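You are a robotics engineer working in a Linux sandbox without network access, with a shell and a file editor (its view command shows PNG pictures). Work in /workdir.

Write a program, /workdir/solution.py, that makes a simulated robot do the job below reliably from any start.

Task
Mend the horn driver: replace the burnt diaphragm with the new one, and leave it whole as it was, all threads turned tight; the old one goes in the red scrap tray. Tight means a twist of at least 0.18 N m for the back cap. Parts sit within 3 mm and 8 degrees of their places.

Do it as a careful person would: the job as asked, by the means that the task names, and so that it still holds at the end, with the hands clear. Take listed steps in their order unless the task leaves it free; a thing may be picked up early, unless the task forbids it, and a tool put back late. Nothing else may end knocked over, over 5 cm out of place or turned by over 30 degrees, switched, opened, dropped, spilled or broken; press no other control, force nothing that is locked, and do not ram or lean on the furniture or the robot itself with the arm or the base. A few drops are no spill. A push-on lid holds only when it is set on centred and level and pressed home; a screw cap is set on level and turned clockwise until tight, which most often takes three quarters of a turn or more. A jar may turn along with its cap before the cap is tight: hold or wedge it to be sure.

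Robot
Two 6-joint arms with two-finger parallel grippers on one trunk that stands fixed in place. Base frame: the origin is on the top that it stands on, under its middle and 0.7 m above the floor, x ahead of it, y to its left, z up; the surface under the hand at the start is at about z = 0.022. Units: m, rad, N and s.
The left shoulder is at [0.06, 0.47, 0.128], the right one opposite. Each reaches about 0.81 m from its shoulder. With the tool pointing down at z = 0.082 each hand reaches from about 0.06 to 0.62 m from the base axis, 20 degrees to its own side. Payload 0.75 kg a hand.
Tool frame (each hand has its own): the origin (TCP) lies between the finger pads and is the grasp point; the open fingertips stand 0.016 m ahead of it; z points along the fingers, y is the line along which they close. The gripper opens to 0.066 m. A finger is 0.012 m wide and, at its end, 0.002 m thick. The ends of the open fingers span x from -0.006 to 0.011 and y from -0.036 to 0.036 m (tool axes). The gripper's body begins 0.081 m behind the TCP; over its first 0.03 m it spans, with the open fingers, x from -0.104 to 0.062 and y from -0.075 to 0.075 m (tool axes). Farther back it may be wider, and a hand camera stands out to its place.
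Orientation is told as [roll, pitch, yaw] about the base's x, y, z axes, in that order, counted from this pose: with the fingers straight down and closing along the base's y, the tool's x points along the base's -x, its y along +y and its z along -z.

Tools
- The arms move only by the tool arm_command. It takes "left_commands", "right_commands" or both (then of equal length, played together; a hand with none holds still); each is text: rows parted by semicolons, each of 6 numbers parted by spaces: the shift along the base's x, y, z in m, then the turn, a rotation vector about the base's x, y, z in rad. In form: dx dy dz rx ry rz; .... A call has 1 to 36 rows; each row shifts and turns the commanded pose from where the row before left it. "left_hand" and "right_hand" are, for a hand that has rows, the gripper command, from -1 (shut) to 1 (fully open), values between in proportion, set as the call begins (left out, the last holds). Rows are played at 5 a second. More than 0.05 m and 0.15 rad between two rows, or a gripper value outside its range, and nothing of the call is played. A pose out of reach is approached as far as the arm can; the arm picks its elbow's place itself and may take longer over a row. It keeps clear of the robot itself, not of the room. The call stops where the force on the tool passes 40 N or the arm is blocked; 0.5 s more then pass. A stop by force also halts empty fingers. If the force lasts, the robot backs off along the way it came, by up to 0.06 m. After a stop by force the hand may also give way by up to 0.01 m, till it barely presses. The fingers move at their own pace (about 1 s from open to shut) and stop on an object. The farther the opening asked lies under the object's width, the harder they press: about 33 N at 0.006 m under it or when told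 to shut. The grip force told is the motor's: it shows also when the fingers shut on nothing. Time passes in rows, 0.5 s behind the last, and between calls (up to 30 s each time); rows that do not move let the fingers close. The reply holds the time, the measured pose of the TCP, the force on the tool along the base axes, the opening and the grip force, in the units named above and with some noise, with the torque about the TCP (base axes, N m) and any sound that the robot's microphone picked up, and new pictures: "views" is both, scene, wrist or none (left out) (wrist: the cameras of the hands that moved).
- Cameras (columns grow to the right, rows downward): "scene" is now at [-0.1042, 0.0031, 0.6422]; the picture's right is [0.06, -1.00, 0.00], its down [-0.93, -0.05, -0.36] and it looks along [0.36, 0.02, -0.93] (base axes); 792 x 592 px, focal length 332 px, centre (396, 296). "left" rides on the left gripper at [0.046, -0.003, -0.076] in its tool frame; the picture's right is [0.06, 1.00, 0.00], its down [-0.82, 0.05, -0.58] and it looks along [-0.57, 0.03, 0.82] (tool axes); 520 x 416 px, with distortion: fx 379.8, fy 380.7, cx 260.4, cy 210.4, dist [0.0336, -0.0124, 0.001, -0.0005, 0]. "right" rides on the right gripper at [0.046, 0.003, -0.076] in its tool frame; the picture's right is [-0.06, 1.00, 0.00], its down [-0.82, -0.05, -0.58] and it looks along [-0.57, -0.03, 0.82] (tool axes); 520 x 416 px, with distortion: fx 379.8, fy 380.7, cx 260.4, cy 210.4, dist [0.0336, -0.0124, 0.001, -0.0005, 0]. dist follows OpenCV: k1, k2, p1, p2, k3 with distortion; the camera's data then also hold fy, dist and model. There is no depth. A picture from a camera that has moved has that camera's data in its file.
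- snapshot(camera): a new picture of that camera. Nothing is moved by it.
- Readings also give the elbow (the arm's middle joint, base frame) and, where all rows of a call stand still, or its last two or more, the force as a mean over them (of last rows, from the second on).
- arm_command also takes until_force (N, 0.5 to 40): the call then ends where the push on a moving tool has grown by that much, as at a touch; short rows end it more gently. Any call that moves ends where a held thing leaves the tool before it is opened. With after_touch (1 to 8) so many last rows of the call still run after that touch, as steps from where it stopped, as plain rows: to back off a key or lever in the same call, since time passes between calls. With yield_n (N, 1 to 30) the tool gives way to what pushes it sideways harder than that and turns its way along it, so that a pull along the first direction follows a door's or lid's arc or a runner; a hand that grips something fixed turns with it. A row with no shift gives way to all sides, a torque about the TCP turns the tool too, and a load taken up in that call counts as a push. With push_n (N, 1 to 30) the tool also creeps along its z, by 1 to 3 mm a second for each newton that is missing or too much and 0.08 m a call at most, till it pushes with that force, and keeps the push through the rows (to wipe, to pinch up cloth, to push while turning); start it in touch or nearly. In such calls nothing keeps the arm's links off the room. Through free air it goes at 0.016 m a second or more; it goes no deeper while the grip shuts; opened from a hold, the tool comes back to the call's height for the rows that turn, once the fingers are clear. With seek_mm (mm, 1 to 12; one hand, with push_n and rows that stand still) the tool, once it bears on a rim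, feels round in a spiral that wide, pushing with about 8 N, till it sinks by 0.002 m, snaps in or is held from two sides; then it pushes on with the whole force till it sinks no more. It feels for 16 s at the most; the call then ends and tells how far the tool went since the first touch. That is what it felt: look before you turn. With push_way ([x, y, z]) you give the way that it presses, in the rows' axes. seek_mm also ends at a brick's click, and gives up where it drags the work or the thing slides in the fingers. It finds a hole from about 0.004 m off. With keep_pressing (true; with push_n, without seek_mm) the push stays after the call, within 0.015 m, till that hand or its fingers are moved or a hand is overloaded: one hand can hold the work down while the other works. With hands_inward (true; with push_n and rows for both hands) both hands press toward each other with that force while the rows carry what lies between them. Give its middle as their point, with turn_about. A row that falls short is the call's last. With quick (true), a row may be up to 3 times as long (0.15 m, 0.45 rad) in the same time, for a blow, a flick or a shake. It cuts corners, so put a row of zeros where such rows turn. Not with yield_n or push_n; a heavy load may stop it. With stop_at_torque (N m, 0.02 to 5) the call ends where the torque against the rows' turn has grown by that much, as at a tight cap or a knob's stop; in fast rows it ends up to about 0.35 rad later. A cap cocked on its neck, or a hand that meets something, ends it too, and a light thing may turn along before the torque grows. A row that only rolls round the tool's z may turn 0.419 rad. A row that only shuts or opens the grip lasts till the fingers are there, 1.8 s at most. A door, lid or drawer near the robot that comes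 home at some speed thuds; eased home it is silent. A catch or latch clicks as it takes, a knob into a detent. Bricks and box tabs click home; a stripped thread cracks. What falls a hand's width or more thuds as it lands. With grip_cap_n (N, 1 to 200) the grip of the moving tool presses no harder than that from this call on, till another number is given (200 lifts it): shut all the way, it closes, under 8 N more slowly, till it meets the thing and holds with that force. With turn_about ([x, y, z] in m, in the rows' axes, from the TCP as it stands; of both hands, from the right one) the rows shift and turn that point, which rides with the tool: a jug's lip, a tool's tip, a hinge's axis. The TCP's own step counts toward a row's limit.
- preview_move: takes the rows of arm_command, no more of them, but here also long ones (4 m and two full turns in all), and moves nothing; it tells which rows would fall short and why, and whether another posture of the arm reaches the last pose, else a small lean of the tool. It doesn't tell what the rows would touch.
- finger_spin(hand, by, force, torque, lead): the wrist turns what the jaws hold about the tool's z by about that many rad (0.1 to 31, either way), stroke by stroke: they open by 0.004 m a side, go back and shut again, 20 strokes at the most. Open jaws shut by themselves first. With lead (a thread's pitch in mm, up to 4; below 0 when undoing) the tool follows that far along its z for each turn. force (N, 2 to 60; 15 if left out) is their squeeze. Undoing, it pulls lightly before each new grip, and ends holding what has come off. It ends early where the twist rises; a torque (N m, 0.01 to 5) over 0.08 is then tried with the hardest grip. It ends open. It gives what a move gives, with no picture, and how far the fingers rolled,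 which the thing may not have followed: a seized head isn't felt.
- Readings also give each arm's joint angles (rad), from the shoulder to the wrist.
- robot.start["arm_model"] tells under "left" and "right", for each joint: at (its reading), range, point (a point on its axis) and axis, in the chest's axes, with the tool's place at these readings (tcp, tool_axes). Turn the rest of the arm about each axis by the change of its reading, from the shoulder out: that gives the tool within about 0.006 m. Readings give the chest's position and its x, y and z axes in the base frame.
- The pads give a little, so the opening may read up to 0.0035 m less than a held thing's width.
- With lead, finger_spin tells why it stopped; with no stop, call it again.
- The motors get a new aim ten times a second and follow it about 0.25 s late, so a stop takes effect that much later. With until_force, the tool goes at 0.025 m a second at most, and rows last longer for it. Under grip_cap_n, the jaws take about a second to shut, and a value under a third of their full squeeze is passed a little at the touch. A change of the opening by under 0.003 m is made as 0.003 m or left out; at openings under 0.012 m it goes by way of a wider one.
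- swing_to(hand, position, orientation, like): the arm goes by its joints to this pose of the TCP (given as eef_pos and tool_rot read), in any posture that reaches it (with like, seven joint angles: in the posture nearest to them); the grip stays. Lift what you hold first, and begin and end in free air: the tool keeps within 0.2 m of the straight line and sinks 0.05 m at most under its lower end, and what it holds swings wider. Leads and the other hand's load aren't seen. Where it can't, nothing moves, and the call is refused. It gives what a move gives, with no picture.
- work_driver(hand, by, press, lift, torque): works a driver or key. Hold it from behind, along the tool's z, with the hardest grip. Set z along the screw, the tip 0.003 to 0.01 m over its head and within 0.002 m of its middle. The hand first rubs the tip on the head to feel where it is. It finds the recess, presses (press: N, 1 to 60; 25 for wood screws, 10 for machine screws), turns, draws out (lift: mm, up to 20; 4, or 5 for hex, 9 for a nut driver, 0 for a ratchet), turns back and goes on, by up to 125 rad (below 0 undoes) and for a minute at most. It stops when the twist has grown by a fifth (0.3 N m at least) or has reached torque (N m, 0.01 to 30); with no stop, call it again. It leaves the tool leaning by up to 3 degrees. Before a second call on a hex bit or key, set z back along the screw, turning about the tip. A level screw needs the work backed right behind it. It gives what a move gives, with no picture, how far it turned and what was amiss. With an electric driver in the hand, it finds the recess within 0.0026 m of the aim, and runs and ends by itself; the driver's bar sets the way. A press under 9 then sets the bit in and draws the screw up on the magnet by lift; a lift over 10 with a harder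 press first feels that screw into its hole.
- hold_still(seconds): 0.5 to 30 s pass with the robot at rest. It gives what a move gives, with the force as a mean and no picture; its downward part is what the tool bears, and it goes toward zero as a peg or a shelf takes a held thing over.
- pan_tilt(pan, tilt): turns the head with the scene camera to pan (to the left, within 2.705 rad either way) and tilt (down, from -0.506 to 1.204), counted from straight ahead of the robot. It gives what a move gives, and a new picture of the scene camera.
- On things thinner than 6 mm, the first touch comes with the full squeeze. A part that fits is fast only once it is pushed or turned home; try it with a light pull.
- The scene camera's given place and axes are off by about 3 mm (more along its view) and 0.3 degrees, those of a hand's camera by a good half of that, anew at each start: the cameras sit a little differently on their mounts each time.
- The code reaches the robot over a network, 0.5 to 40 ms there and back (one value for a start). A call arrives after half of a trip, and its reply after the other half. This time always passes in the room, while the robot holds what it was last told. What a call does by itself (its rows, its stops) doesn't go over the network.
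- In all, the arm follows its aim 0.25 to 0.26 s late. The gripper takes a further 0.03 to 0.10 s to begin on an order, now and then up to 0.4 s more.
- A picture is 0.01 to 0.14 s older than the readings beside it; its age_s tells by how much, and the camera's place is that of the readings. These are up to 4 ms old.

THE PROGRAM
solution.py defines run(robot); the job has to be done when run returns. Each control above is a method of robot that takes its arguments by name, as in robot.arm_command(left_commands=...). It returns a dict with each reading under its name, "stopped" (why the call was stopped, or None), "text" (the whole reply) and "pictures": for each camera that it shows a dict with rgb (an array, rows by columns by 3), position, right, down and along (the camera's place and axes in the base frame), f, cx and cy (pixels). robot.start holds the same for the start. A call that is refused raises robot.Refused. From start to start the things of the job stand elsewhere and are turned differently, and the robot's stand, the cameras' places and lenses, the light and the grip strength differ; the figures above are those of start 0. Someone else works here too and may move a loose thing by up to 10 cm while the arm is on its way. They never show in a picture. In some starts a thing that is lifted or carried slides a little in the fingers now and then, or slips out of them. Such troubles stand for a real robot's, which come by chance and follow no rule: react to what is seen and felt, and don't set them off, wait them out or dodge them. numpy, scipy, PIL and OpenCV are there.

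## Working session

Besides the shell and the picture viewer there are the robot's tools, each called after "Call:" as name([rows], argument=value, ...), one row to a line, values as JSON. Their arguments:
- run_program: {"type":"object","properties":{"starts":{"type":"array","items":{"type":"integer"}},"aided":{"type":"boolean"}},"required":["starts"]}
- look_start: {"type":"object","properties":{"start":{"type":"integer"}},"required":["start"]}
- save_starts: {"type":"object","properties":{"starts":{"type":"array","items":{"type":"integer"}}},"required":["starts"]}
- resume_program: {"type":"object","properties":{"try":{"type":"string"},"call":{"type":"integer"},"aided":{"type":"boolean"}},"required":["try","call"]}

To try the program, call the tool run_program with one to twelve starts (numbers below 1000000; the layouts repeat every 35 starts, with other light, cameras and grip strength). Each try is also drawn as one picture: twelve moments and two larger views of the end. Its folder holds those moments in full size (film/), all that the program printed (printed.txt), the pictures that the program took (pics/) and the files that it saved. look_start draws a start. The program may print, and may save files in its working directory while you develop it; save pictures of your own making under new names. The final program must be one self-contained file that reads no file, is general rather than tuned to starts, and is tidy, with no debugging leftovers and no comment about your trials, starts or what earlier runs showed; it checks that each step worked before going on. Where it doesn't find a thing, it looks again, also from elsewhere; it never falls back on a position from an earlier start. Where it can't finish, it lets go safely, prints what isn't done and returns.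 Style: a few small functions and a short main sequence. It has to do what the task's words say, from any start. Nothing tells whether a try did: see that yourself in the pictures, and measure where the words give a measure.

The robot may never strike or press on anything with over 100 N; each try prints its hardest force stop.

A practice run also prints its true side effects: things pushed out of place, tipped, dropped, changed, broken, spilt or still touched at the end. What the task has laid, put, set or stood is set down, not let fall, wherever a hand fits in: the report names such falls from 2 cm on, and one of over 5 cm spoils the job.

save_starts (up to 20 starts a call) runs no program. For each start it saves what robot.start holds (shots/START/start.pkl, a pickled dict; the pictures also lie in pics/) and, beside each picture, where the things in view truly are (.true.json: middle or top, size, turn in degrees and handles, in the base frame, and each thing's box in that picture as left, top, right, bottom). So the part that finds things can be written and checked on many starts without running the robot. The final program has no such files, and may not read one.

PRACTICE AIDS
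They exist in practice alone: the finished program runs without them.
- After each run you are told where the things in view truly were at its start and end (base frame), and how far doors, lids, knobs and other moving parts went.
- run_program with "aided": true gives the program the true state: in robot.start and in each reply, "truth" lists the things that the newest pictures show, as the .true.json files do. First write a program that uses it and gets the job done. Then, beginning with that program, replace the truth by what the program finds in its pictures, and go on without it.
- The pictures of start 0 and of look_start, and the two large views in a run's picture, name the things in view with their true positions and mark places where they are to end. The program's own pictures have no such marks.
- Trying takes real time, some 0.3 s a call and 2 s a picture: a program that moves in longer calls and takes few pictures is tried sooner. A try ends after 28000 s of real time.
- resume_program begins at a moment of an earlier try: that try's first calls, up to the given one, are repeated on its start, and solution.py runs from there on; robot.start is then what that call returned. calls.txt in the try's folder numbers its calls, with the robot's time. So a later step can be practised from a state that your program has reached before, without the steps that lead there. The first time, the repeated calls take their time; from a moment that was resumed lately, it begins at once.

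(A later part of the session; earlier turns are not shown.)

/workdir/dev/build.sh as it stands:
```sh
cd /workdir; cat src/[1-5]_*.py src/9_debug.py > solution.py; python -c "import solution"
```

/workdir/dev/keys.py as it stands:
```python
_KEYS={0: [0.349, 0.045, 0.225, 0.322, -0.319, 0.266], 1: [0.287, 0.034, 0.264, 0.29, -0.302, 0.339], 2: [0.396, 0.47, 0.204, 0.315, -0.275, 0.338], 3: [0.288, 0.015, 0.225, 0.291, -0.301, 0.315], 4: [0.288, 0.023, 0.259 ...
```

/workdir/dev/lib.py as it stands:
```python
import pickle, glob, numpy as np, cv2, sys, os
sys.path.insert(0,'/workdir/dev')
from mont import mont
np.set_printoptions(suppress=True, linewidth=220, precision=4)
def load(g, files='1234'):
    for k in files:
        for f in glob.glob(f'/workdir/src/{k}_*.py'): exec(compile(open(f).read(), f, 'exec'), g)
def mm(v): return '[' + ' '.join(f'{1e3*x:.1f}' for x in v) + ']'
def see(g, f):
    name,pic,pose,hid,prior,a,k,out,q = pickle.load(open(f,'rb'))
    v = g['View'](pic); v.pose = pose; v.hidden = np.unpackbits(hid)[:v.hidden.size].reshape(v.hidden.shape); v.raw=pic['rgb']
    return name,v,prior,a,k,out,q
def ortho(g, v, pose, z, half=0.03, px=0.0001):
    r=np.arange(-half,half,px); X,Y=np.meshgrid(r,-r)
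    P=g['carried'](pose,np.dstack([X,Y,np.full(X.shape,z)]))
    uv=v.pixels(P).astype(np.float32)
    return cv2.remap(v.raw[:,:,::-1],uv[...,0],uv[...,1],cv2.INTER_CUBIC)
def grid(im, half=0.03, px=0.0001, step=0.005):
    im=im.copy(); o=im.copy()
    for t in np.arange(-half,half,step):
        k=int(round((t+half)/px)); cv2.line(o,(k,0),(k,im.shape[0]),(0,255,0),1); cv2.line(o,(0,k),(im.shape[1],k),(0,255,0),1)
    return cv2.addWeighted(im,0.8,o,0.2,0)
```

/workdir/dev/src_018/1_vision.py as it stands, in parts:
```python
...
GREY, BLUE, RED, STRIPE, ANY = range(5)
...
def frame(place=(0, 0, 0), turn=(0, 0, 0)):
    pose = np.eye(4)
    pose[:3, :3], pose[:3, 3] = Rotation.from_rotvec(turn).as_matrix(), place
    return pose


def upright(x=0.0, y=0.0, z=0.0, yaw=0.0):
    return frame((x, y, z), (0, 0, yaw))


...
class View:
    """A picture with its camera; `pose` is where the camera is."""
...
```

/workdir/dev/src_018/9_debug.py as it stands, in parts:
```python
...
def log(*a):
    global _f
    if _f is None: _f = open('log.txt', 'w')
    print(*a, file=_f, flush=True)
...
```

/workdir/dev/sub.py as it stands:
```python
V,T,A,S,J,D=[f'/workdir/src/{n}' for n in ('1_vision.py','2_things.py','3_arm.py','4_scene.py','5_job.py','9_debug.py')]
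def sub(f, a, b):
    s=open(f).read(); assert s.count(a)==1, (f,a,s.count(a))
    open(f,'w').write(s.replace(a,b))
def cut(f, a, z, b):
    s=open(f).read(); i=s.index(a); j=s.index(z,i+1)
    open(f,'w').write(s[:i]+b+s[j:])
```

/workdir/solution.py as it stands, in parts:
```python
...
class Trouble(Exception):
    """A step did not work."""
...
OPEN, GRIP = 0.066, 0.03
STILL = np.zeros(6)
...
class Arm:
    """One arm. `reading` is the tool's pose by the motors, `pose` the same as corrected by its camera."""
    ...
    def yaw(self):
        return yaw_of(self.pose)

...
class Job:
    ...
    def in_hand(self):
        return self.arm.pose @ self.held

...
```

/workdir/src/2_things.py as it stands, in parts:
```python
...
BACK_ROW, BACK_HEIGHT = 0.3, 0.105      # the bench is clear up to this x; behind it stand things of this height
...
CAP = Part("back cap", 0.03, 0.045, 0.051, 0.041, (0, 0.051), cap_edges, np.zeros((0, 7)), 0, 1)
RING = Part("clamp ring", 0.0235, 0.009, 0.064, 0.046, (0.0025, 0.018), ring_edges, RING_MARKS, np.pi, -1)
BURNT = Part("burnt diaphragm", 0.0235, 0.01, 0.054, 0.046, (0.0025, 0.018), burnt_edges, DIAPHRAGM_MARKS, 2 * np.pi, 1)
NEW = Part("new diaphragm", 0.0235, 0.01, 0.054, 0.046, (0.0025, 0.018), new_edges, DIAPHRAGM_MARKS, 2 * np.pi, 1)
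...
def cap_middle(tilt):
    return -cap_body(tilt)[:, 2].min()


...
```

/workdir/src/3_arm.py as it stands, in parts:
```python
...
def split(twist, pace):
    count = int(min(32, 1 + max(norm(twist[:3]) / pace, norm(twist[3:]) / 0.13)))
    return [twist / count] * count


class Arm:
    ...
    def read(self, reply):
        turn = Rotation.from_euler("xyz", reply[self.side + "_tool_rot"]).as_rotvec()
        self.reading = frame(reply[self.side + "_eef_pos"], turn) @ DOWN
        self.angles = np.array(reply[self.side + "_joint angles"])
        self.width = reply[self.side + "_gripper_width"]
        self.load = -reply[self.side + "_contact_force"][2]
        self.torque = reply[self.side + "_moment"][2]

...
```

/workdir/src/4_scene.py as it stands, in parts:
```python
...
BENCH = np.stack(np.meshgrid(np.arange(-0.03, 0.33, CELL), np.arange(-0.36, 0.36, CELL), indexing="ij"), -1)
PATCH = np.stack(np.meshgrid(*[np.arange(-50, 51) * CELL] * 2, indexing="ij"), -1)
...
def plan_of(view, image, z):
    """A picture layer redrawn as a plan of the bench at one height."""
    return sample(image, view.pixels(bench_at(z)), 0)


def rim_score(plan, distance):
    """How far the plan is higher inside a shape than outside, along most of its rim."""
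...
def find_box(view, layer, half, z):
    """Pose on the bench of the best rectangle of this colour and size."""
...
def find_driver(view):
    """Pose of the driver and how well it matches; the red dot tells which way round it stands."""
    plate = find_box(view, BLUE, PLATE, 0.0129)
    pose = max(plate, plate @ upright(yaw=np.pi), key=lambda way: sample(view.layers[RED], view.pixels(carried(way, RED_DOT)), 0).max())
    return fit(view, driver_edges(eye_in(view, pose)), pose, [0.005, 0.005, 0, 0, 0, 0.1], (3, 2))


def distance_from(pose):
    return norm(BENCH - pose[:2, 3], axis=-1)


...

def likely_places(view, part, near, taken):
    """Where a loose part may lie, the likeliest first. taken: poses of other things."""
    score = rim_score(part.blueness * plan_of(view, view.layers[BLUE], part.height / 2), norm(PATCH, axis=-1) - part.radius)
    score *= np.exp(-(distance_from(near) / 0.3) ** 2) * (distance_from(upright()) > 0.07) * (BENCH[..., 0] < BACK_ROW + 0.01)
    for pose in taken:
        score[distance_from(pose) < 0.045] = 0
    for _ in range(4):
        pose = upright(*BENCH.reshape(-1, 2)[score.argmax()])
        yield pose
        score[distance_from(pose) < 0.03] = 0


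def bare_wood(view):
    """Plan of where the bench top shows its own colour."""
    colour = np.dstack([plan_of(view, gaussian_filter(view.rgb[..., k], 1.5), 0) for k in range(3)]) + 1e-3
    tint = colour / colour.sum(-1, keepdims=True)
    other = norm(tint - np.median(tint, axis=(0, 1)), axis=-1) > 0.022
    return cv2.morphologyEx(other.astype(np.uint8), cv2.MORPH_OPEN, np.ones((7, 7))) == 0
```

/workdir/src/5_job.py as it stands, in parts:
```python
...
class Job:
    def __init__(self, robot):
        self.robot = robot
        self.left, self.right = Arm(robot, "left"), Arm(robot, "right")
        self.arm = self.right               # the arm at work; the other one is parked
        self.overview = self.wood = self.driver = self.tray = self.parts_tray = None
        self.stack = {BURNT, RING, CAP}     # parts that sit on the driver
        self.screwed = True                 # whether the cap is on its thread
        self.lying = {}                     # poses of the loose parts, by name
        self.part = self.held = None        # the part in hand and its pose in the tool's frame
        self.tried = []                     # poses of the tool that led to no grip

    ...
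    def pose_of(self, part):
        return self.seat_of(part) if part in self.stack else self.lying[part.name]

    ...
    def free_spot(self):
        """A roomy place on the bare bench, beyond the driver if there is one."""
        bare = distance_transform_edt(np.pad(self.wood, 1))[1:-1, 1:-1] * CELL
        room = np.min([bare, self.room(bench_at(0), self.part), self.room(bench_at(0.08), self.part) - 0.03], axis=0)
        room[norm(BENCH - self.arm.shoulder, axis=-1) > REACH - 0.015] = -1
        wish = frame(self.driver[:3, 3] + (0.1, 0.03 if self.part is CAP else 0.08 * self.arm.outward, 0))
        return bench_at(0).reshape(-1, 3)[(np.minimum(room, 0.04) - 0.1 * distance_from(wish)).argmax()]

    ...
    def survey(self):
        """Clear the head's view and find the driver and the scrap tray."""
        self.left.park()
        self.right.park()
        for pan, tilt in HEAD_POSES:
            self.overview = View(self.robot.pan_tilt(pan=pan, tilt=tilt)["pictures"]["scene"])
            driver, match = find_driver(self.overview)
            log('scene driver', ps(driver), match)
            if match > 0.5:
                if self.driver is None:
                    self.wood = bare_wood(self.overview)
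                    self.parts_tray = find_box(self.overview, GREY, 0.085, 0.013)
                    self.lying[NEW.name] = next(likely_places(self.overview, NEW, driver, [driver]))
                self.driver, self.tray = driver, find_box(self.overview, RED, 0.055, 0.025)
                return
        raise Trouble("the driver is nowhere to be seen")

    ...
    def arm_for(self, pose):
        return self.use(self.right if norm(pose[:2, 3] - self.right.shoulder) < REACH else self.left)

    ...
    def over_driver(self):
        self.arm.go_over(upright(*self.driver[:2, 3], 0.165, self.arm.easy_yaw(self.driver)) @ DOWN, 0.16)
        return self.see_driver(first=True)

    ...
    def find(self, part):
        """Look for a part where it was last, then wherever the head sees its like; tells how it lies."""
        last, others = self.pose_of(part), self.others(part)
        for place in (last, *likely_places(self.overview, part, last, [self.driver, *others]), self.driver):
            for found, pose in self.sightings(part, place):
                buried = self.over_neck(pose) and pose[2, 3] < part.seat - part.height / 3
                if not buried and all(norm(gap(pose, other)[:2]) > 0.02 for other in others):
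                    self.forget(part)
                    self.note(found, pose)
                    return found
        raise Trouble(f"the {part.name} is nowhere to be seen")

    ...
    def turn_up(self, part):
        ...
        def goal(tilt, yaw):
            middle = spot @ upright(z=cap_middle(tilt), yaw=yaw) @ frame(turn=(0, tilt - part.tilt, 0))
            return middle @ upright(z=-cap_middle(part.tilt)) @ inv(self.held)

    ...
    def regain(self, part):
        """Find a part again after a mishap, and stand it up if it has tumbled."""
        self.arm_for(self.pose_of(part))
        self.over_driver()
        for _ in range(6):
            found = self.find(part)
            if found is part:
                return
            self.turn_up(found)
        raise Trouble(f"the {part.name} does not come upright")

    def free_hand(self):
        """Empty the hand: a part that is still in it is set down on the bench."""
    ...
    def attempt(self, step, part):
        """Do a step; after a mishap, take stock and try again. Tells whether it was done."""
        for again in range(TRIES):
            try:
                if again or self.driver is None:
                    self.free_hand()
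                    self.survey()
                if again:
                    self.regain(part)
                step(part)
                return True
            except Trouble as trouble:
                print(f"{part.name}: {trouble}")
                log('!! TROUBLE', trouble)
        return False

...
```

```bash
cd /workdir; for s in 1 2 17; do echo == $s; grep -E '^## (find|sight|turn|regain|set_a|free)|!!|T back|FOUND|UPRIGHT|lag|GRIP|TURN|hand=|reach|see back cap.* q (0\.[6-9]|1)' runs/020_start$s/log.txt | awk '/T back/{t=$0; next} {if(t)print t; t=""; print}' | awk '/GRIP/{p=1} p' | sed -E 's/cap([0-9]\.[0-9]{2})[0-9]+/cap\1/; s/d\[0.0 0.0 0.0 0.0 0.0 0.0\]//' | tail -n +16| cut -c1-120; done
```

```text
== 1
   97 see back cap3.14 q 0.91 [220.7 -163.1 0.8] tilt[6.9 0.7] yaw -0.835 moved [-19.3 -7.7 -1.2]
   97 see back cap3.14 q 0.91 [220.6 -163.1 0.8] tilt[9.1 0.4] yaw -0.835 moved [-0.1 0.0 -0.0]
FOUND 3.141592653589793
## regain back cap
## find back cap
## sightings back cap [220.6 -163.1 0.8]
   112 see back cap3.14 q 0.91 [220.1 -162.6 0.2] tilt[1.9 1.0] yaw -0.972 moved [-0.5 0.4 -1.8]
   112 see back cap3.14 q 0.91 [220.1 -162.7 0.1] tilt[2.1 2.8] yaw -0.972 moved [0.0 -0.1 -0.1]
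   112 see back cap2.17 q 0.60 [220.2 -162.3 -3.9] tilt[-1.2 3.2] yaw 2.424 moved [-0.4 -0.2 -0.4]
## turn_up back cap 3.14
   GRIP 2.95 -2.36 0.6 1.008
   118 see back cap3.14 q 0.95 [219.2 -155.7 3.8] tilt[0.6 -5.3] yaw -0.972 moved [-0.9 7.0 3.7]
   GRIP 2.95 -2.36 0.6 1.008
   122 see back cap3.14 q 0.93 [219.2 -155.3 3.3] tilt[0.5 -10.3] yaw -0.972 moved [0.0 0.4 -0.4]
   128 see back cap3.14 q 0.88 [218.8 -155.9 2.9] tilt[0.9 -10.6] yaw -0.972 moved [-0.4 -0.7 -0.4]
   132 see back cap3.14 q 0.88 [218.8 -155.9 3.0] tilt[0.8 -11.6] yaw -0.972 moved [0.1 0.0 0.1]
139 223s r  hand=-0.09 -> [215.5 -157.8 37.9] [-577.0 126.8] 2.91 F -0.4 2.0 0.3 Mz -0.01 w 0.0583 33.0 
      T back cap [0.219, -0.162, 0.055] -64.0 179
   TURN [232.0 -132.0] [1.57 0.31] 1.9901377495999242
      T back cap [0.245, -0.139, 0.03] 104.0 89
151 244s r  hand=1.00 -> [227.1 -136.5 34.5] [-804.0 -239.1] 0.295 F 0.3 1.6 -1.2 Mz 0.0 w 0.0661 0.0 
      T back cap [0.295, -0.114, 0.023] 160.0 180
153 248s r  hand=1.00 -> [226.1 -138.6 68.5] [-798.4 -244.3] 0.297 F -1.3 -2.9 -0.6 Mz 0.04 w 0.0661 0.0 
## find back cap
## sightings back cap [232.0 -132.0 0.0]
## sightings back cap [230.0 -166.0 0.0]
## sightings back cap [112.0 -82.0 0.0]
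## sightings back cap [162.0 0.0 0.0]
## sightings back cap [150.0 -98.0 0.0]
## sightings back cap [140.3 -45.4 0.0]
!! TROUBLE the back cap is nowhere to be seen
## free_hand
189 311s r  hand=1.00 -> [140.8 -47.9 164.3] [-26.8 8.7] 1.363 F 0.0 3.7 0.8 Mz -0.03 w 0.0661 0.1 
## regain back cap
## find back cap
## sightings back cap [232.0 -132.0 0.0]
## sightings back cap [112.0 -82.0 0.0]
## sightings back cap [162.0 0.0 0.0]
## sightings back cap [288.0 -108.0 0.0]
   223 see back cap3.14 q 0.70 [295.0 -111.6 0.1] tilt[2.6 2.8] yaw -0.401 moved [7.0 -3.6 -1.9]
   223 see back cap3.14 q 0.67 [294.9 -111.6 0.0] tilt[4.7 4.6] yaw -0.401 moved [-0.1 -0.0 -0.1]
## turn_up back cap 3.14
   GRIP 3.13 -2.75 0.6 0.9923
   229 see back cap3.14 q 0.82 [293.6 -104.9 3.4] tilt[3.7 1.5] yaw -0.401 moved [-1.3 6.8 3.4]
   GRIP 3.13 -2.75 0.6 0.9936
   233 see back cap3.14 q 0.80 [293.9 -104.8 3.4] tilt[-1.7 -3.9] yaw -0.401 moved [0.4 0.1 0.0]
   239 see back cap3.14 q 0.84 [293.3 -104.5 3.2] tilt[1.3 -13.0] yaw -0.401 moved [-0.6 0.3 -0.2]
   243 see back cap3.14 q 0.84 [293.8 -104.4 3.2] tilt[-4.5 -19.9] yaw -0.402 moved [0.4 0.1 -0.0]
248 398s r  hand=-0.09 -> [290.0 -107.4 37.8] [-587.1 22.5] 3.105 F -0.3 2.6 0.8 Mz -0.03 w 0.0583 32.9 
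      T back cap [0.294, -0.112, 0.054] 160.0 180
   TURN [232.0 -132.0] [1.57 0.31] 1.9902009745650928
      T back cap [0.244, -0.139, 0.03] -77.0 89
260 419s r  hand=1.00 -> [225.6 -136.5 34.1] [-803.3 -247.1] 0.321 F -1.3 0.2 -0.7 Mz -0.1 w 0.0661 0.1 
      T back cap [0.245, -0.14, 0.03] -73.0 90
262 423s r  hand=1.00 -> [226.2 -136.6 67.1] [-800.0 -252.3] 0.327 F 0.6 -0.5 -0.7 Mz -0.03 w 0.0661 0.1 
## find back cap
## sightings back cap [232.0 -132.0 0.0]
   269 see back cap1.57 q 0.89 [238.6 -138.6 -0.1] tilt[2.4 0.7] yaw 0.288 moved [6.6 -6.6 -2.1]
   269 see back cap1.57 q 0.89 [238.5 -138.6 -0.1] tilt[3.6 1.0] yaw 0.288 moved [-0.1 -0.0 0.0]
## turn_up back cap 1.57
   GRIP 0.29 0.0 0.0 1.008
   275 see back cap1.57 q 0.91 [238.0 -138.6 0.0] tilt[-3.3 1.2] yaw 0.294 moved [-0.5 0.0 0.1]
   278 see back cap1.57 q 0.90 [237.8 -138.1 0.3] tilt[-5.6 5.2] yaw 0.295 moved [-0.2 0.5 0.3]
   280 see back cap1.57 q 0.91 [237.7 -138.3 0.2] tilt[-4.0 9.6] yaw 0.297 moved [-0.1 -0.2 -0.1]
283 460s r  hand=-0.09 -> [238.6 -141.0 37.9] [-25.0 0.2] 0.274 F 1.1 2.0 -0.6 Mz 0.02 w 0.058 32.6 
      T back cap [0.245, -0.141, 0.061] -73.0 90
   TURN [232.0 -132.0] [0.55 0.31] 1.9993759333260646
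      T back cap [0.241, -0.141, 0.034] -150.0 31
293 478s r  hand=1.00 -> [225.7 -137.1 32.8] [-829.7 -251.6] 0.314 F -0.2 -0.4 -0.9 Mz -0.03 w 0.0661 0.0 
      T back cap [0.226, -0.149, 0.023] -143.0 0
295 482s r  hand=1.00 -> [224.7 -138.5 66.7] [-826.2 -250.9] 0.311 F -0.3 -1.5 -0.1 Mz -0.03 w 0.0661 0.0 
## find back cap
## sightings back cap [232.0 -132.0 0.0]
   302 see back cap q 0.86 [226.5 -146.5 1.1] tilt[1.9 4.2] yaw -0.757 moved [-5.5 -14.5 -0.9]
UPRIGHT
## free_hand
303 497s r  hand=1.00 -> [252.4 -169.1 148.5] [-33.7 -7.1] 2.073 F 1.5 1.5 -0.2 Mz 0.0 w 0.0661 0.1 
== 2
## sightings back cap [240.0 -158.8 0.0]
   98 see back cap1.57 q 0.87 [263.6 -139.7 1.2] tilt[-6.8 -0.2] yaw -3.107 moved [23.6 19.1 -0.8]
   98 see back cap1.57 q 0.89 [263.8 -139.6 1.1] tilt[-11.4 -0.3] yaw -3.108 moved [0.2 0.1 -0.1]
## turn_up back cap 1.57
   GRIP -3.11 0.0 0.3 1.008
   104 see back cap1.57 q 0.89 [263.5 -145.9 -3.1] tilt[-7.7 -9.7] yaw -3.115 moved [-0.4 -6.3 -4.2]
   GRIP -3.12 0.0 0.3 1.008
   108 see back cap1.57 q 0.90 [263.4 -146.7 -3.0] tilt[-8.0 3.4] yaw -3.115 moved [-0.0 -0.9 0.1]
   111 see back cap1.57 q 0.87 [263.8 -147.8 -2.2] tilt[-12.1 -0.8] yaw -3.123 moved [0.3 -1.1 0.7]
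   114 see back cap1.57 q 0.89 [264.4 -147.8 -2.5] tilt[-12.4 -9.2] yaw -3.123 moved [0.6 -0.0 -0.3]
      T back cap [0.258, -0.145, 0.03] -88.0 90
120 195s r  hand=-0.09 -> [261.1 -151.8 33.7] [-231.9 0.5] 3.122 F 0.9 1.1 0.8 Mz -0.03 w 0.0586 23.7 
      T back cap [0.26, -0.145, 0.062] -88.0 90
   TURN [232.0 -132.0] [0.55 0.31] 2.0025
      T back cap [0.228, -0.124, 0.037] 75.0 33
132 216s r  hand=1.00 -> [226.1 -139.2 32.7] [-603.7 -202.1] 0.257 F 0.5 1.4 -2.1 Mz 0.02 w 0.0659 0.0 
      T back cap [0.217, -0.13, 0.029] 73.0 14
134 219s r  hand=1.00 -> [225.6 -138.2 69.6] [-602.3 -204.3] 0.253 F -0.3 1.1 -0.7 Mz -0.08 w 0.0659 0.0 
## find back cap
## sightings back cap [232.0 -132.0 0.0]
   141 see back cap q 0.61 [215.2 -123.2 10.0] tilt[111.8 -86.5] yaw -0.725 moved [-16.8 8.8 8.0]
   141 see back cap q 0.88 [210.6 -120.0 8.9] tilt[203.4 -137.1] yaw -0.718 moved [-21.4 12.0 6.9]
UPRIGHT
## free_hand
142 234s r  hand=1.00 -> [250.3 -171.3 149.2] [55.2 -7.6] 2.066 F 1.0 1.8 -0.2 Mz 0.0 w 0.0659 0.1 
== 17
## free_hand
      T back cap [0.23, 0.039, 0.034] -19.0 28
110 175s r  hand=0.67 -> [237.5 34.3 55.8] [-38.8 16.4] 2.669 F -2.4 -7.0 -1.2 Mz 0.0 w 0.0554 0.1 
      T back cap [0.222, 0.047, 0.023] -6.0 0
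112 179s r  hand=1.00 -> [237.0 34.7 84.2] [-35.1 23.6] 2.667 F 1.5 6.2 0.9 Mz -0.03 w 0.0661 0.0 
113 181s r  hand=1.00 -> [236.9 34.6 84.2] [-35.1 23.6] 2.667 F 2.2 5.6 0.5 Mz 0.01 w 0.0661 0.0 
## regain back cap
## find back cap
## sightings back cap [240.0 38.0 0.0]
   129 see back cap q 0.76 [223.5 51.7 0.7] tilt[-0.8 5.7] yaw 0.330 moved [-16.5 13.7 -1.3]
UPRIGHT
## free_hand
130 207s r  hand=1.00 -> [263.6 2.4 145.5] [-27.4 23.6] 2.178 F -0.2 0.8 -0.8 Mz 0.01 w 0.0661 0.2 
```

```bash
cd /workdir/dev; cat > e5.py <<'E'
from sub import *
cut(S,'def likely_places(','def bare_wood','''def likeness(view, part):
    """Plan of how much each place looks like this part."""
    plan = part.blueness * plan_of(view, view.layers[BLUE], part.height / 2)
    return rim_score(plan, norm(PATCH, axis=-1) - part.radius).clip(0)


def likely_places(score, near, taken):
    """The best places of a plan, near ones preferred. taken: poses of other things."""
    score = score * np.exp(-(distance_from(near) / 0.3) ** 2) * (distance_from(upright()) > 0.07) * (BENCH[..., 0] < BACK_ROW + 0.01)
    for pose in taken:
        score[distance_from(pose) < 0.04] = 0
    for _ in range(4):
        pose = upright(*BENCH.reshape(-1, 2)[score.argmax()])
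        yield pose
        score[distance_from(pose) < 0.03] = 0


''')
sub(J,'self.overview = self.wood = self.driver','self.first_view = self.overview = self.driver')
sub(J,'distance_transform_edt(np.pad(self.wood, 1))','distance_transform_edt(np.pad(bare_wood(self.first_view), 1))')
sub(J,'''                    self.wood = bare_wood(self.overview)
''','''                    self.first_view = self.overview
''')
sub(J,'likely_places(self.overview, NEW, driver, [driver])','likely_places(likeness(self.overview, NEW), self.parts_tray, [driver])')
sub(J,'''        for place in (last, *likely_places(self.overview, part, last, [self.driver, *others]), self.driver):
''','''        score = likeness(self.overview, part) - 0.8 * likeness(self.first_view, part)
        for place in (last, *likely_places(score, last, [self.driver, *others]), self.driver):
''')
sub(J,'''        self.arm_for(self.pose_of(part))
        self.over_driver()
        for _ in range(6):
            found''','''        for _ in range(6):
            self.survey()
            self.arm_for(self.pose_of(part))
            self.over_driver()
            found''')
sub(J,'''                if again or self.driver is None:
                    self.free_hand()
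                    self.survey()
                if again:
                    self.regain(part)
''','''                if self.driver is None:
                    self.survey()
                elif again:
                    self.free_hand()
                    self.regain(part)
''')
sub(J,'''            middle = spot @ upright(z=cap_middle(tilt), yaw=yaw) @ frame(turn=(0, tilt - part.tilt, 0))
''','''            roll_back = 0.025 * tilt * (tilt < 1)
            middle = spot @ upright(yaw=yaw) @ frame((roll_back, 0, cap_middle(tilt)), (0, tilt - part.tilt, 0))
''')
E
python e5.py; sh build.sh; cat > u6.py <<'E'
from lib import *
load(globals())
import re,json
for s in range(35):
    v=View(pickle.load(open(f'/workdir/shots/{s}/start.pkl','rb'))['pictures']['scene']); T={t['name']:t for t in json.load(open(f'/workdir/shots/{s}/pics/000_scene.true.json'))['things']}
    p=next(likely_places(likeness(v,NEW),find_box(v,GREY,0.085,0.013),[upright(*T['back cap']['centre'][:2])]))
    print(int(1e3*norm(p[:2,3]-T['new diaphragm']['centre'][:2])),end=' ')
print()
for d in sorted(glob.glob('/workdir/runs/01[789]_start*')+glob.glob('/workdir/runs/020_start*')):
    fs=sorted(glob.glob(d+'/scene*.pkl'),key=lambda f:int(f.split('scene')[1][:-4]))
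    if len(fs)<2: continue
    v0=View(pickle.load(open(fs[0],'rb'))); dr=find_driver(v0)[0]
    L=open(d+'/log.txt').read().split('\n')
    for f in fs[1:3]:
        n=int(f.split('scene')[1][:-4]); T={}
        for k,l in enumerate(L):
            m=re.match(r' +T (.*) \[(.*)\]',l)
            if m: T[m[1]]=np.array(m[2].split(','),float)
            m=re.match(r'(\d+) ',l)
            if m and int(m[1])>n: break
        v=View(pickle.load(open(f,'rb'))); o=[]
        for part in (CAP,RING,BURNT,NEW):
            if part.name in T and norm(T[part.name][:2]-dr[:2,3])>0.04:
                oth=[upright(*t[:2]) for k,t in T.items() if k!=part.name]
                ps=list(likely_places(likeness(v,part)-0.8*likeness(v0,part),upright(0.2,-0.05),[dr,*oth]))
                o.append((part.name[:3],[int(1e3*norm(p[:2,3]-T[part.name][:2])) for p in ps]))
        print(d[14:],n,*o)
E
python u6.py
```

```text
7 9 4 4 7 4 8 4 11 5 3 9 10 4 7 8 7 9 7 7 4 5 1 12 8 8 8 3 2 8 7 12 6 7 8 
017_start12 531 ('bac', [6, 146, 155, 132]) ('bur', [4, 222, 130, 218])
017_start12 831 ('bac', [8, 167, 94, 147]) ('bur', [218, 4, 127, 216])
017_start13 85 ('new', [2, 212, 157, 242])
017_start13 144 ('bac', [10, 128, 187, 89]) ('new', [156, 244, 248, 2])
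017_start14 176 ('bac', [5, 96, 115, 141]) ('cla', [4, 224, 272, 248]) ('bur', [5, 201, 160, 139]) ('new', [7, 225, 275, 301])
017_start14 571 ('bac', [4, 117, 81, 184]) ('bur', [5, 208, 137, 106])
017_start15 84 ('new', [8, 212, 155, 238])
017_start15 119 ('new', [165, 223, 211, 147])
017_start16 248 ('bac', [6, 137, 162, 174]) ('bur', [7, 243, 154, 151])
017_start16 511 ('bur', [7, 199, 327, 243])
017_start17 558 ('bac', [7, 94, 140, 138]) ('bur', [9, 214, 136, 101])
017_start17 868 ('bac', [6, 146, 169, 109]) ('bur', [7, 210, 130, 90])
017_start18 286 ('bac', [8, 147, 171, 150]) ('bur', [7, 264, 174, 169])
017_start18 590 ('bac', [9, 143, 118, 103]) ('bur', [7, 264, 173, 192])
017_start19 503 ('bur', [4, 185, 270, 248])
017_start19 796 ('bac', [5, 145, 101, 165]) ('bur', [269, 182, 4, 249])
017_start20 536 ('bac', [9, 149, 106, 151]) ('bur', [238, 9, 148, 145])
017_start20 865 ('bac', [8, 150, 169, 123]) ('bur', [233, 141, 9, 145])
017_start6 84 ('bac', [16, 114, 145, 128]) ('new', [143, 238, 234, 8])
017_start6 123 ('bac', [16, 114, 145, 128]) ('new', [143, 238, 234, 8])
017_start7 82 ('new', [5, 201, 147, 240])
017_start7 194 ('bac', [3, 88, 131, 143]) ('cla', [4, 61, 127, 51]) ('bur', [253, 169, 162, 253]) ('new', [147, 231, 245, 5])
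018_start13 80 ('new', [2, 212, 155, 242])
018_start23 85 ('new', [11, 155, 103, 213])
018_start23 159 ('bac', [9, 141, 109, 93]) ('cla', [9, 28, 55, 106]) ('new', [199, 11, 105, 201])
018_start6 199 ('bac', [8, 125, 75, 116]) ('cla', [7, 131, 298, 291]) ('bur', [8, 173, 227, 203])
018_start6 232 ('bac', [8, 125, 75, 116]) ('cla', [7, 131, 298, 291]) ('bur', [8, 227, 173, 203])
018_start7 70 ('new', [5, 201, 146, 243])
018_start7 209 ('bac', [2, 98, 120, 225]) ('cla', [4, 271, 58, 38]) ('bur', [6, 172, 236, 352]) ('new', [4, 308, 241, 121])
019_start1 158 ('bac', [3, 150, 87, 109]) ('new', [225, 134, 221, 9])
019_start2 156 ('bac', [2, 148, 83, 50]) ('new', [214, 124, 215, 5])
019_start3 166 ('bac', [1, 152, 82, 112]) ('new', [158, 247, 239, 3])
019_start8 79 ('new', [11, 184, 215, 136])
019_start8 206 ('bac', [12, 143, 152, 89]) ('new', [219, 134, 11, 124])
020_start1 91 ('bac', [10, 137, 174, 184]) ('new', [134, 225, 221, 8])
020_start1 100 ('bac', [10, 137, 174, 184]) ('new', [134, 225, 219, 8])
020_start17 117 ('bac', [7, 110, 26, 131]) ('new', [234, 147, 10, 229])
020_start2 86 ('bac', [160, 16, 178, 192]) ('new', [124, 216, 216, 4])
```

```bash
cd /workdir/dev; cat > test_drop.py <<'E'

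# ================================================================ practice only: stage drops to exercise the recovery
def _which(robot):
    k = np.r_[robot.start['left_eef_pos'], robot.start['right_eef_pos']]
    return min(_KEYS, key=lambda s: norm(k - _KEYS[s]))
_D = dict(job=None, armed=None, rng=None, seed=SEED, p=PROB)
_ji = Job.__init__
def _ji2(self, robot):
    _ji(self, robot); _D['job'] = self; s = _which(robot); _D['rng'] = np.random.default_rng([s, _D['seed']]); log('START', s)
Job.__init__ = _ji2
_att = Job.attempt
def _att2(self, step, part):
    r = _D['rng']; _D['armed'] = dict(late=r.random() < 0.25, frac=r.uniform(0.0, 1.0), seen=False) if r.random() < _D['p'].get(part.name[:3], 0) else None
    return _att(self, step, part)
Job.attempt = _att2
_send = Arm.send
def _send2(self, rows, opening=None, **o):
    a, job = _D['armed'], _D['job']
    if a and job.part is not None and opening is None:
        long = norm(np.sum(rows, 0)[:2]) > 0.04
        if (long and not a['late']) or (a['seen'] and abs(np.sum(rows, 0)[2]) > 0.015):
            _D['armed'] = None
            k = int(a['frac'] ** 1.5 * len(rows))
            if k: _send(self, rows[:k])
            log('!! STAGED DROP', job.part.name, ps(job.in_hand()))
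            _send(self, [STILL] * 5, OPEN); _send(self, [STILL] * 5, GRIP)
            raise Trouble('staged: the held thing left the tool')
        a['seen'] |= long
    return _send(self, rows, opening, **o)
Arm.send = _send2
E
cat > drop.sh <<'E'
cd /workdir; (cat src/[1-5]_*.py src/9_debug.py dev/keys.py; echo "SEED=$1; PROB=$2"; cat dev/test_drop.py) > solution.py; python -c "import solution"
E
cat > ev.sh <<'E'
# events of a run
for d in /workdir/runs/$1_start*; do echo "== ${d##*/}"; grep -E '^## (sight|turn|scrap|seat|screw_on|set_aside)|!!|^ +T |GRIP|TURN' $d/log.txt | awk '/^ +T /{t[$2]=$0; if(after==1)last=$2; next} /STAGED/{after=1; print; next} /^## sight/{if(after){print t[last]; after=0}; printf "sight%s ", $(NF-2) $(NF-1); next} /GRIP/{printf "G(%s %s %s) ", $3,$4,$5; next} /^## /{printf "\n%s %s: ", $2, $3; next} /staged:/{next} {print}' | sed -E 's/tilt\[.*yaw.*//; s/; the commanded.*//; s/ +/ /g' | cut -c1-${2:-200}; echo; done
E
sh drop.sh 1 "dict(bac=1,cla=1,bur=1,new=1)"
```

```text
(no output)
```

Call:
run_program(starts=[25,26,27,29], aided=true)

```text
start 25: the program ran to its end; ended at 1291 s after 876 calls; force stops 0; side effects: none; picture: runs/021_start25/film.png
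truly, at the start (base frame, m): new diaphragm middle [0.154, 0.158, 0.01], turned -93.0 degrees; back cap middle [0.14, -0.05, 0.067], turned -90.0 degrees; scrap top [0.059, -0.232, 0.004], turned -96.0 degrees; radio volume knob middle [0.341, 0.11, 0.106], turned to 0.0 degrees (shut 0.0, open 270.0); radio tuning knob middle [0.341, 0.133, 0.106], turned to 0.0 degrees (shut 0.0, open 270.0); radio tone knob middle [0.341, 0.156, 0.106], turned to 0.0 degrees (shut 0.0, open 270.0); amplifier board middle [0.356, -0.003, 0.066], turned -90.0 degrees; blue amplifier lead middle [0.401, 0.009, 0.054]; radio mode slider middle [0.34, 0.195, 0.104], slid to 0.0 (shut 0.0, open 0.012); three-inch woofer middle [0.399, -0.056, 0.067], turned -78.0 degrees; small transformer middle [0.468, -0.007, 0.063], turned -132.0 degrees; terminal tag middle [0.364, -0.082, 0.051], turned -40.0 degrees; subwoofer cabinet middle [0.407, -0.373, 0.109], turned -54.0 degrees; square speaker box middle [0.405, -0.047, 0.026], turned -90.0 degrees; portable radio middle [0.365, 0.196, 0.057], turned -90.0 degrees; red crocodile clip middle [0.482, -0.046, 0.053], turned 118.0 degrees
truly, at the end (base frame, m): new diaphragm middle [0.14, -0.05, 0.059], turned -91.0 degrees; back cap middle [0.14, -0.05, 0.067], turned -120.0 degrees; burnt diaphragm middle [0.058, -0.233, 0.009], turned -123.0 degrees; scrap top [0.059, -0.232, 0.004], turned -96.0 degrees; radio tone knob middle [0.341, 0.156, 0.106], turned to 0.0 degrees (shut 0.0, open 270.0); radio tuning knob middle [0.341, 0.133, 0.106], turned to 0.0 degrees (shut 0.0, open 270.0); white parts tray middle [0.121, 0.196, 0.007], turned -94.0 degrees; radio volume knob middle [0.341, 0.11, 0.106], turned to 0.0 degrees (shut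 0.0, open 270.0); red scrap tray middle [0.059, -0.232, 0.013], turned -96.0 degrees; black rubber strip middle [0.248, -0.349, 0.002], turned -89.0 degrees; pink repair ticket middle [0.29, -0.338, 0.001], its own corners [[0.301, -0.302, 0.0], [0.252, -0.337, 0.0], [0.279, -0.374, 0.0], [0.327, -0.339, 0.0]], 100% lying open; portable radio middle [0.365, 0.196, 0.057], turned -90.0 degrees; subwoofer cabinet middle [0.407, -0.373, 0.109], turned -54.0 degrees; horn driver magnet middle [0.14, -0.05, 0.036], turned -90.0 degrees; blue cable hank middle [0.433, 0.256, 0.062], turned -90.0 degrees; black speaker wire middle [0.409, -0.242, 0.024]
truly, parts that move: radio volume knob turns from 0 (shut) to 270 (open) degrees: 0 at the start, 0 to 0 on the way, 0 at the end; radio tuning knob turns from 0 (shut) to 270 (open) degrees: 0 at the start, 0 to 0 on the way, 0 at the end; radio tone knob turns from 0 (shut) to 270 (open) degrees: 0 at the start, 0 to 0 on the way, 0 at the end; radio mode slider slides from 0 (shut) to 12 (open) mm: 0 at the start, 0 to 0 on the way, 0 at the end; right bench drawer slides from 0 (shut) to 280 (open) mm: 0 at the start, 0 to 0 on the way, 0 at the end; left bench drawer slides from 0 (shut) to 280 (open) mm: 0 at the start, 0 to 0 on the way, 0 at the end
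back cap: staged: the held thing left the tool
Done: take the back cap off
clamp ring: staged: the held thing left the tool
clamp ring: the clamp ring is not where it should be
Done: take the clamp ring off
burnt diaphragm: staged: the held thing left the tool
Done: put the burnt diaphragm in the scrap tray
new diaphragm: staged: the held thing left the tool
Done: fit the new diaphragm
clamp ring: staged: the held thing left the tool
Done: put the clamp ring back
back cap: stopped in row 6 (right hand): the held thing left the tool; the commanded pose is now the measured one
back cap: staged: the held thing left the tool
Done: screw the back cap on tight

start 26: the program ran to its end; ended at 1302 s after 868 calls; force stops 0; side effects: none; picture: runs/021_start26/film.png
truly, at the start (base frame, m): new diaphragm middle [0.122, 0.141, 0.01], turned -120.0 degrees; back cap middle [0.14, -0.05, 0.067], turned -90.0 degrees; scrap top [0.089, -0.246, 0.004], turned -128.0 degrees; radio volume knob middle [0.341, 0.11, 0.106], turned to 0.0 degrees (shut 0.0, open 270.0); radio tuning knob middle [0.341, 0.133, 0.106], turned to 0.0 degrees (shut 0.0, open 270.0); amplifier board middle [0.356, -0.003, 0.066], turned -90.0 degrees; subwoofer cabinet middle [0.407, -0.373, 0.109], turned -54.0 degrees; radio tone knob middle [0.341, 0.156, 0.106], turned to 0.0 degrees (shut 0.0, open 270.0); blue amplifier lead middle [0.401, 0.009, 0.054]; three-inch woofer middle [0.399, -0.056, 0.067], turned -78.0 degrees; terminal tag middle [0.364, -0.082, 0.051], turned -40.0 degrees; square speaker box middle [0.405, -0.047, 0.026], turned -90.0 degrees; small transformer middle [0.468, -0.007, 0.063], turned -132.0 degrees; horn driver magnet middle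 [0.14, -0.05, 0.036], turned -90.0 degrees; pink repair ticket middle [0.29, -0.338, 0.001], its own corners [[0.301, -0.302, 0.0], [0.252, -0.337, 0.0], [0.279, -0.374, 0.0], [0.327, -0.339, 0.0]], 100% lying open; red crocodile clip middle [0.482, -0.046, 0.053], turned 118.0 degrees
truly, at the end (base frame, m): back cap middle [0.14, -0.05, 0.067], turned 173.0 degrees; burnt diaphragm middle [0.089, -0.246, 0.009], turned -131.0 degrees; scrap top [0.089, -0.246, 0.004], turned -128.0 degrees; radio tone knob middle [0.341, 0.156, 0.106], turned to 0.0 degrees (shut 0.0, open 270.0); radio tuning knob middle [0.341, 0.133, 0.106], turned to 0.0 degrees (shut 0.0, open 270.0); red scrap tray middle [0.089, -0.246, 0.013], turned -128.0 degrees; radio volume knob middle [0.341, 0.11, 0.106], turned to 0.0 degrees (shut 0.0, open 270.0); white parts tray middle [0.11, 0.191, 0.007], turned -120.0 degrees; black rubber strip middle [0.248, -0.349, 0.002], turned -89.0 degrees; portable radio middle [0.365, 0.196, 0.057], turned -90.0 degrees; pink repair ticket middle [0.29, -0.338, 0.001], its own corners [[0.301, -0.302, 0.0], [0.252, -0.337, 0.0], [0.279, -0.374, 0.0], [0.327, -0.339, 0.0]], 100% lying open; subwoofer cabinet middle [0.407, -0.373, 0.109], turned -54.0 degrees; blue cable hank middle [0.433, 0.256, 0.062], turned -90.0 degrees; horn driver magnet middle [0.14, -0.05, 0.036], turned -90.0 degrees; new four-inch woofer middle [0.31, 0.45, 0.024], turned -90.0 degrees; terminal tag middle [0.364, -0.082, 0.051], turned -40.0 degrees
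truly, parts that move: radio volume knob turns from 0 (shut) to 270 (open) degrees: 0 at the start, 0 to 0 on the way, 0 at the end; radio tuning knob turns from 0 (shut) to 270 (open) degrees: 0 at the start, 0 to 0 on the way, 0 at the end; radio tone knob turns from 0 (shut) to 270 (open) degrees: 0 at the start, 0 to 0 on the way, 0 at the end; right bench drawer slides from 0 (shut) to 280 (open) mm: 0 at the start, 0 to 0 on the way, 0 at the end; left bench drawer slides from 0 (shut) to 280 (open) mm: 0 at the start, 0 to 0 on the way, 0 at the end; radio mode slider slides from 0 (shut) to 12 (open) mm: 0 at the start, 0 to 0 on the way, 0 at the end
back cap: staged: the held thing left the tool
Done: take the back cap off
clamp ring: staged: the held thing left the tool
Done: take the clamp ring off
burnt diaphragm: staged: the held thing left the tool
Done: put the burnt diaphragm in the scrap tray
new diaphragm: staged: the held thing left the tool
Done: fit the new diaphragm
clamp ring: staged: the held thing left the tool
Done: put the clamp ring back
back cap: staged: the held thing left the tool
back cap: the back cap is not where it should be
back cap: the back cap is not where it should be
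Done: screw the back cap on tight

start 27: the program ran to its end; ended at 872 s after 615 calls; force stops 0; side effects: none; picture: runs/021_start27/film.png
truly, at the start (base frame, m): new diaphragm middle [0.105, 0.128, 0.01], turned -103.0 degrees; back cap middle [0.14, -0.05, 0.067], turned -90.0 degrees; scrap top [0.149, -0.261, 0.004], turned -123.0 degrees; subwoofer cabinet middle [0.407, -0.373, 0.109], turned -54.0 degrees; radio volume knob middle [0.341, 0.11, 0.106], turned to 0.0 degrees (shut 0.0, open 270.0); radio tuning knob middle [0.341, 0.133, 0.106], turned to 0.0 degrees (shut 0.0, open 270.0); radio tone knob middle [0.341, 0.156, 0.106], turned to 0.0 degrees (shut 0.0, open 270.0); amplifier board middle [0.356, -0.003, 0.066], turned -90.0 degrees; radio mode slider middle [0.34, 0.195, 0.104], slid to 0.0 (shut 0.0, open 0.012); blue amplifier lead middle [0.401, 0.009, 0.054]; three-inch woofer middle [0.399, -0.056, 0.067], turned -78.0 degrees; terminal tag middle [0.364, -0.082, 0.051], turned -40.0 degrees; pink repair ticket middle [0.29, -0.338, 0.001], its own corners [[0.301, -0.302, 0.0], [0.252, -0.337, 0.0], [0.279, -0.374, 0.0], [0.327, -0.339, 0.0]], 100% lying open; small transformer middle [0.468, -0.007, 0.063], turned -132.0 degrees; black rubber strip middle [0.248, -0.349, 0.002], turned -89.0 degrees; square speaker box middle [0.405, -0.047, 0.026], turned -90.0 degrees
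truly, at the end (base frame, m): new diaphragm middle [0.14, -0.05, 0.059], turned -90.0 degrees; back cap middle [0.14, -0.05, 0.067], turned 42.0 degrees; burnt diaphragm middle [0.149, -0.259, 0.009], turned -99.0 degrees; scrap top [0.149, -0.261, 0.004], turned -123.0 degrees; radio tone knob middle [0.341, 0.156, 0.106], turned to 0.0 degrees (shut 0.0, open 270.0); red scrap tray middle [0.149, -0.261, 0.013], turned -123.0 degrees; radio tuning knob middle [0.341, 0.133, 0.106], turned to 0.0 degrees (shut 0.0, open 270.0); radio volume knob middle [0.341, 0.11, 0.106], turned to 0.0 degrees (shut 0.0, open 270.0); black rubber strip middle [0.248, -0.349, 0.002], turned -89.0 degrees; white parts tray middle [0.079, 0.173, 0.007], turned -103.0 degrees; portable radio middle [0.365, 0.196, 0.057], turned -90.0 degrees; pink repair ticket middle [0.29, -0.338, 0.001], its own corners [[0.301, -0.302, 0.0], [0.252, -0.337, 0.0], [0.279, -0.374, 0.0], [0.327, -0.339, 0.0]], 100% lying open; subwoofer cabinet middle [0.407, -0.373, 0.109], turned -54.0 degrees; blue cable hank middle [0.433, 0.256, 0.062], turned -90.0 degrees; horn driver magnet middle [0.14, -0.05, 0.036], turned -90.0 degrees; black speaker wire middle [0.409, -0.242, 0.024]
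truly, parts that move: radio volume knob turns from 0 (shut) to 270 (open) degrees: 0 at the start, 0 to 0 on the way, 0 at the end; radio tuning knob turns from 0 (shut) to 270 (open) degrees: 0 at the start, 0 to 0 on the way, 0 at the end; radio tone knob turns from 0 (shut) to 270 (open) degrees: 0 at the start, 0 to 0 on the way, 0 at the end; radio mode slider slides from 0 (shut) to 12 (open) mm: 0 at the start, 0 to 0 on the way, 0 at the end; right bench drawer slides from 0 (shut) to 280 (open) mm: 0 at the start, 0 to 0 on the way, 0 at the end; left bench drawer slides from 0 (shut) to 280 (open) mm: 0 at the start, 0 to 0 on the way, 0 at the end
back cap: staged: the held thing left the tool
Done: take the back cap off
clamp ring: staged: the held thing left the tool
Done: take the clamp ring off
burnt diaphragm: staged: the held thing left the tool
Done: put the burnt diaphragm in the scrap tray
new diaphragm: staged: the held thing left the tool
Done: fit the new diaphragm
clamp ring: staged: the held thing left the tool
Done: put the clamp ring back
back cap: staged: the held thing left the tool
Done: screw the back cap on tight

start 29: the program ran to its end; ended at 581 s after 405 calls; force stops 0; side effects: none; picture: runs/021_start29/film.png
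truly, at the start (base frame, m): new diaphragm middle [0.186, 0.194, 0.01], turned -79.0 degrees; back cap middle [0.14, 0.0, 0.067], turned -90.0 degrees; scrap top [0.127, -0.153, 0.004], turned -107.0 degrees; radio volume knob middle [0.341, 0.16, 0.106], turned to 0.0 degrees (shut 0.0, open 270.0); radio tuning knob middle [0.341, 0.183, 0.106], turned to 0.0 degrees (shut 0.0, open 270.0); radio tone knob middle [0.341, 0.206, 0.106], turned to 0.0 degrees (shut 0.0, open 270.0); radio mode slider middle [0.34, 0.245, 0.104], slid to 0.0 (shut 0.0, open 0.012); terminal tag middle [0.364, -0.032, 0.051], turned -40.0 degrees; short cream wire middle [0.409, -0.049, 0.051], turned -90.0 degrees; black speaker wire middle [0.409, -0.192, 0.024]; red speaker wire middle [0.409, -0.196, 0.024]; amplifier board middle [0.356, 0.047, 0.066], turned -90.0 degrees; subwoofer cabinet middle [0.407, -0.323, 0.109], turned -54.0 degrees; three-inch woofer middle [0.399, -0.006, 0.067], turned -78.0 degrees; blue amplifier lead middle [0.401, 0.059, 0.054]; portable radio middle [0.365, 0.246, 0.057], turned -90.0 degrees
truly, at the end (base frame, m): new diaphragm middle [0.186, 0.194, 0.01], turned -79.0 degrees; clamp ring middle [0.237, -0.064, 0.005], turned -123.0 degrees; back cap middle [0.238, 0.038, 0.023], turned 34.0 degrees; burnt diaphragm middle [0.136, -0.028, 0.063], turned -78.0 degrees; scrap top [0.127, -0.153, 0.004], turned -107.0 degrees; radio mode slider middle [0.34, 0.245, 0.104], slid to 0.0 (shut 0.0, open 0.012); radio tone knob middle [0.341, 0.206, 0.106], turned to 0.0 degrees (shut 0.0, open 270.0); radio tuning knob middle [0.341, 0.183, 0.106], turned to 0.0 degrees (shut 0.0, open 270.0); radio volume knob middle [0.341, 0.16, 0.106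], turned to 0.0 degrees (shut 0.0, open 270.0); white parts tray middle [0.144, 0.224, 0.007], turned -79.0 degrees; black rubber strip middle [0.248, -0.299, 0.002], turned -89.0 degrees; red scrap tray middle [0.127, -0.153, 0.013], turned -107.0 degrees; pink repair ticket middle [0.29, -0.288, 0.001], its own corners [[0.301, -0.252, 0.0], [0.252, -0.287, 0.0], [0.279, -0.324, 0.0], [0.327, -0.289, 0.0]], 100% lying open; portable radio middle [0.365, 0.246, 0.057], turned -90.0 degrees; subwoofer cabinet middle [0.407, -0.323, 0.109], turned -54.0 degrees; blue cable hank middle [0.433, 0.306, 0.062], turned -90.0 degrees
truly, parts that move: radio volume knob turns from 0 (shut) to 270 (open) degrees: 0 at the start, 0 to 0 on the way, 0 at the end; radio tuning knob turns from 0 (shut) to 270 (open) degrees: 0 at the start, 0 to 0 on the way, 0 at the end; radio tone knob turns from 0 (shut) to 270 (open) degrees: 0 at the start, 0 to 0 on the way, 0 at the end; radio mode slider slides from 0 (shut) to 12 (open) mm: 0 at the start, 0 to 0 on the way, 0 at the end; right bench drawer slides from 0 (shut) to 280 (open) mm: 0 at the start, 0 to 0 on the way, 0 at the end
back cap: staged: the held thing left the tool
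Done: take the back cap off
clamp ring: staged: the held thing left the tool
Done: take the clamp ring off
burnt diaphragm: staged: the held thing left the tool
burnt diaphragm: the burnt diaphragm is nowhere to be seen
burnt diaphragm: the burnt diaphragm is nowhere to be seen
burnt diaphragm: the burnt diaphragm is nowhere to be seen
burnt diaphragm: the burnt diaphragm is nowhere to be seen
Not done: put the burnt diaphragm in the scrap tray
Not done: fit the new diaphragm
Not done: put the clamp ring back
Not done: screw the back cap on tight
```

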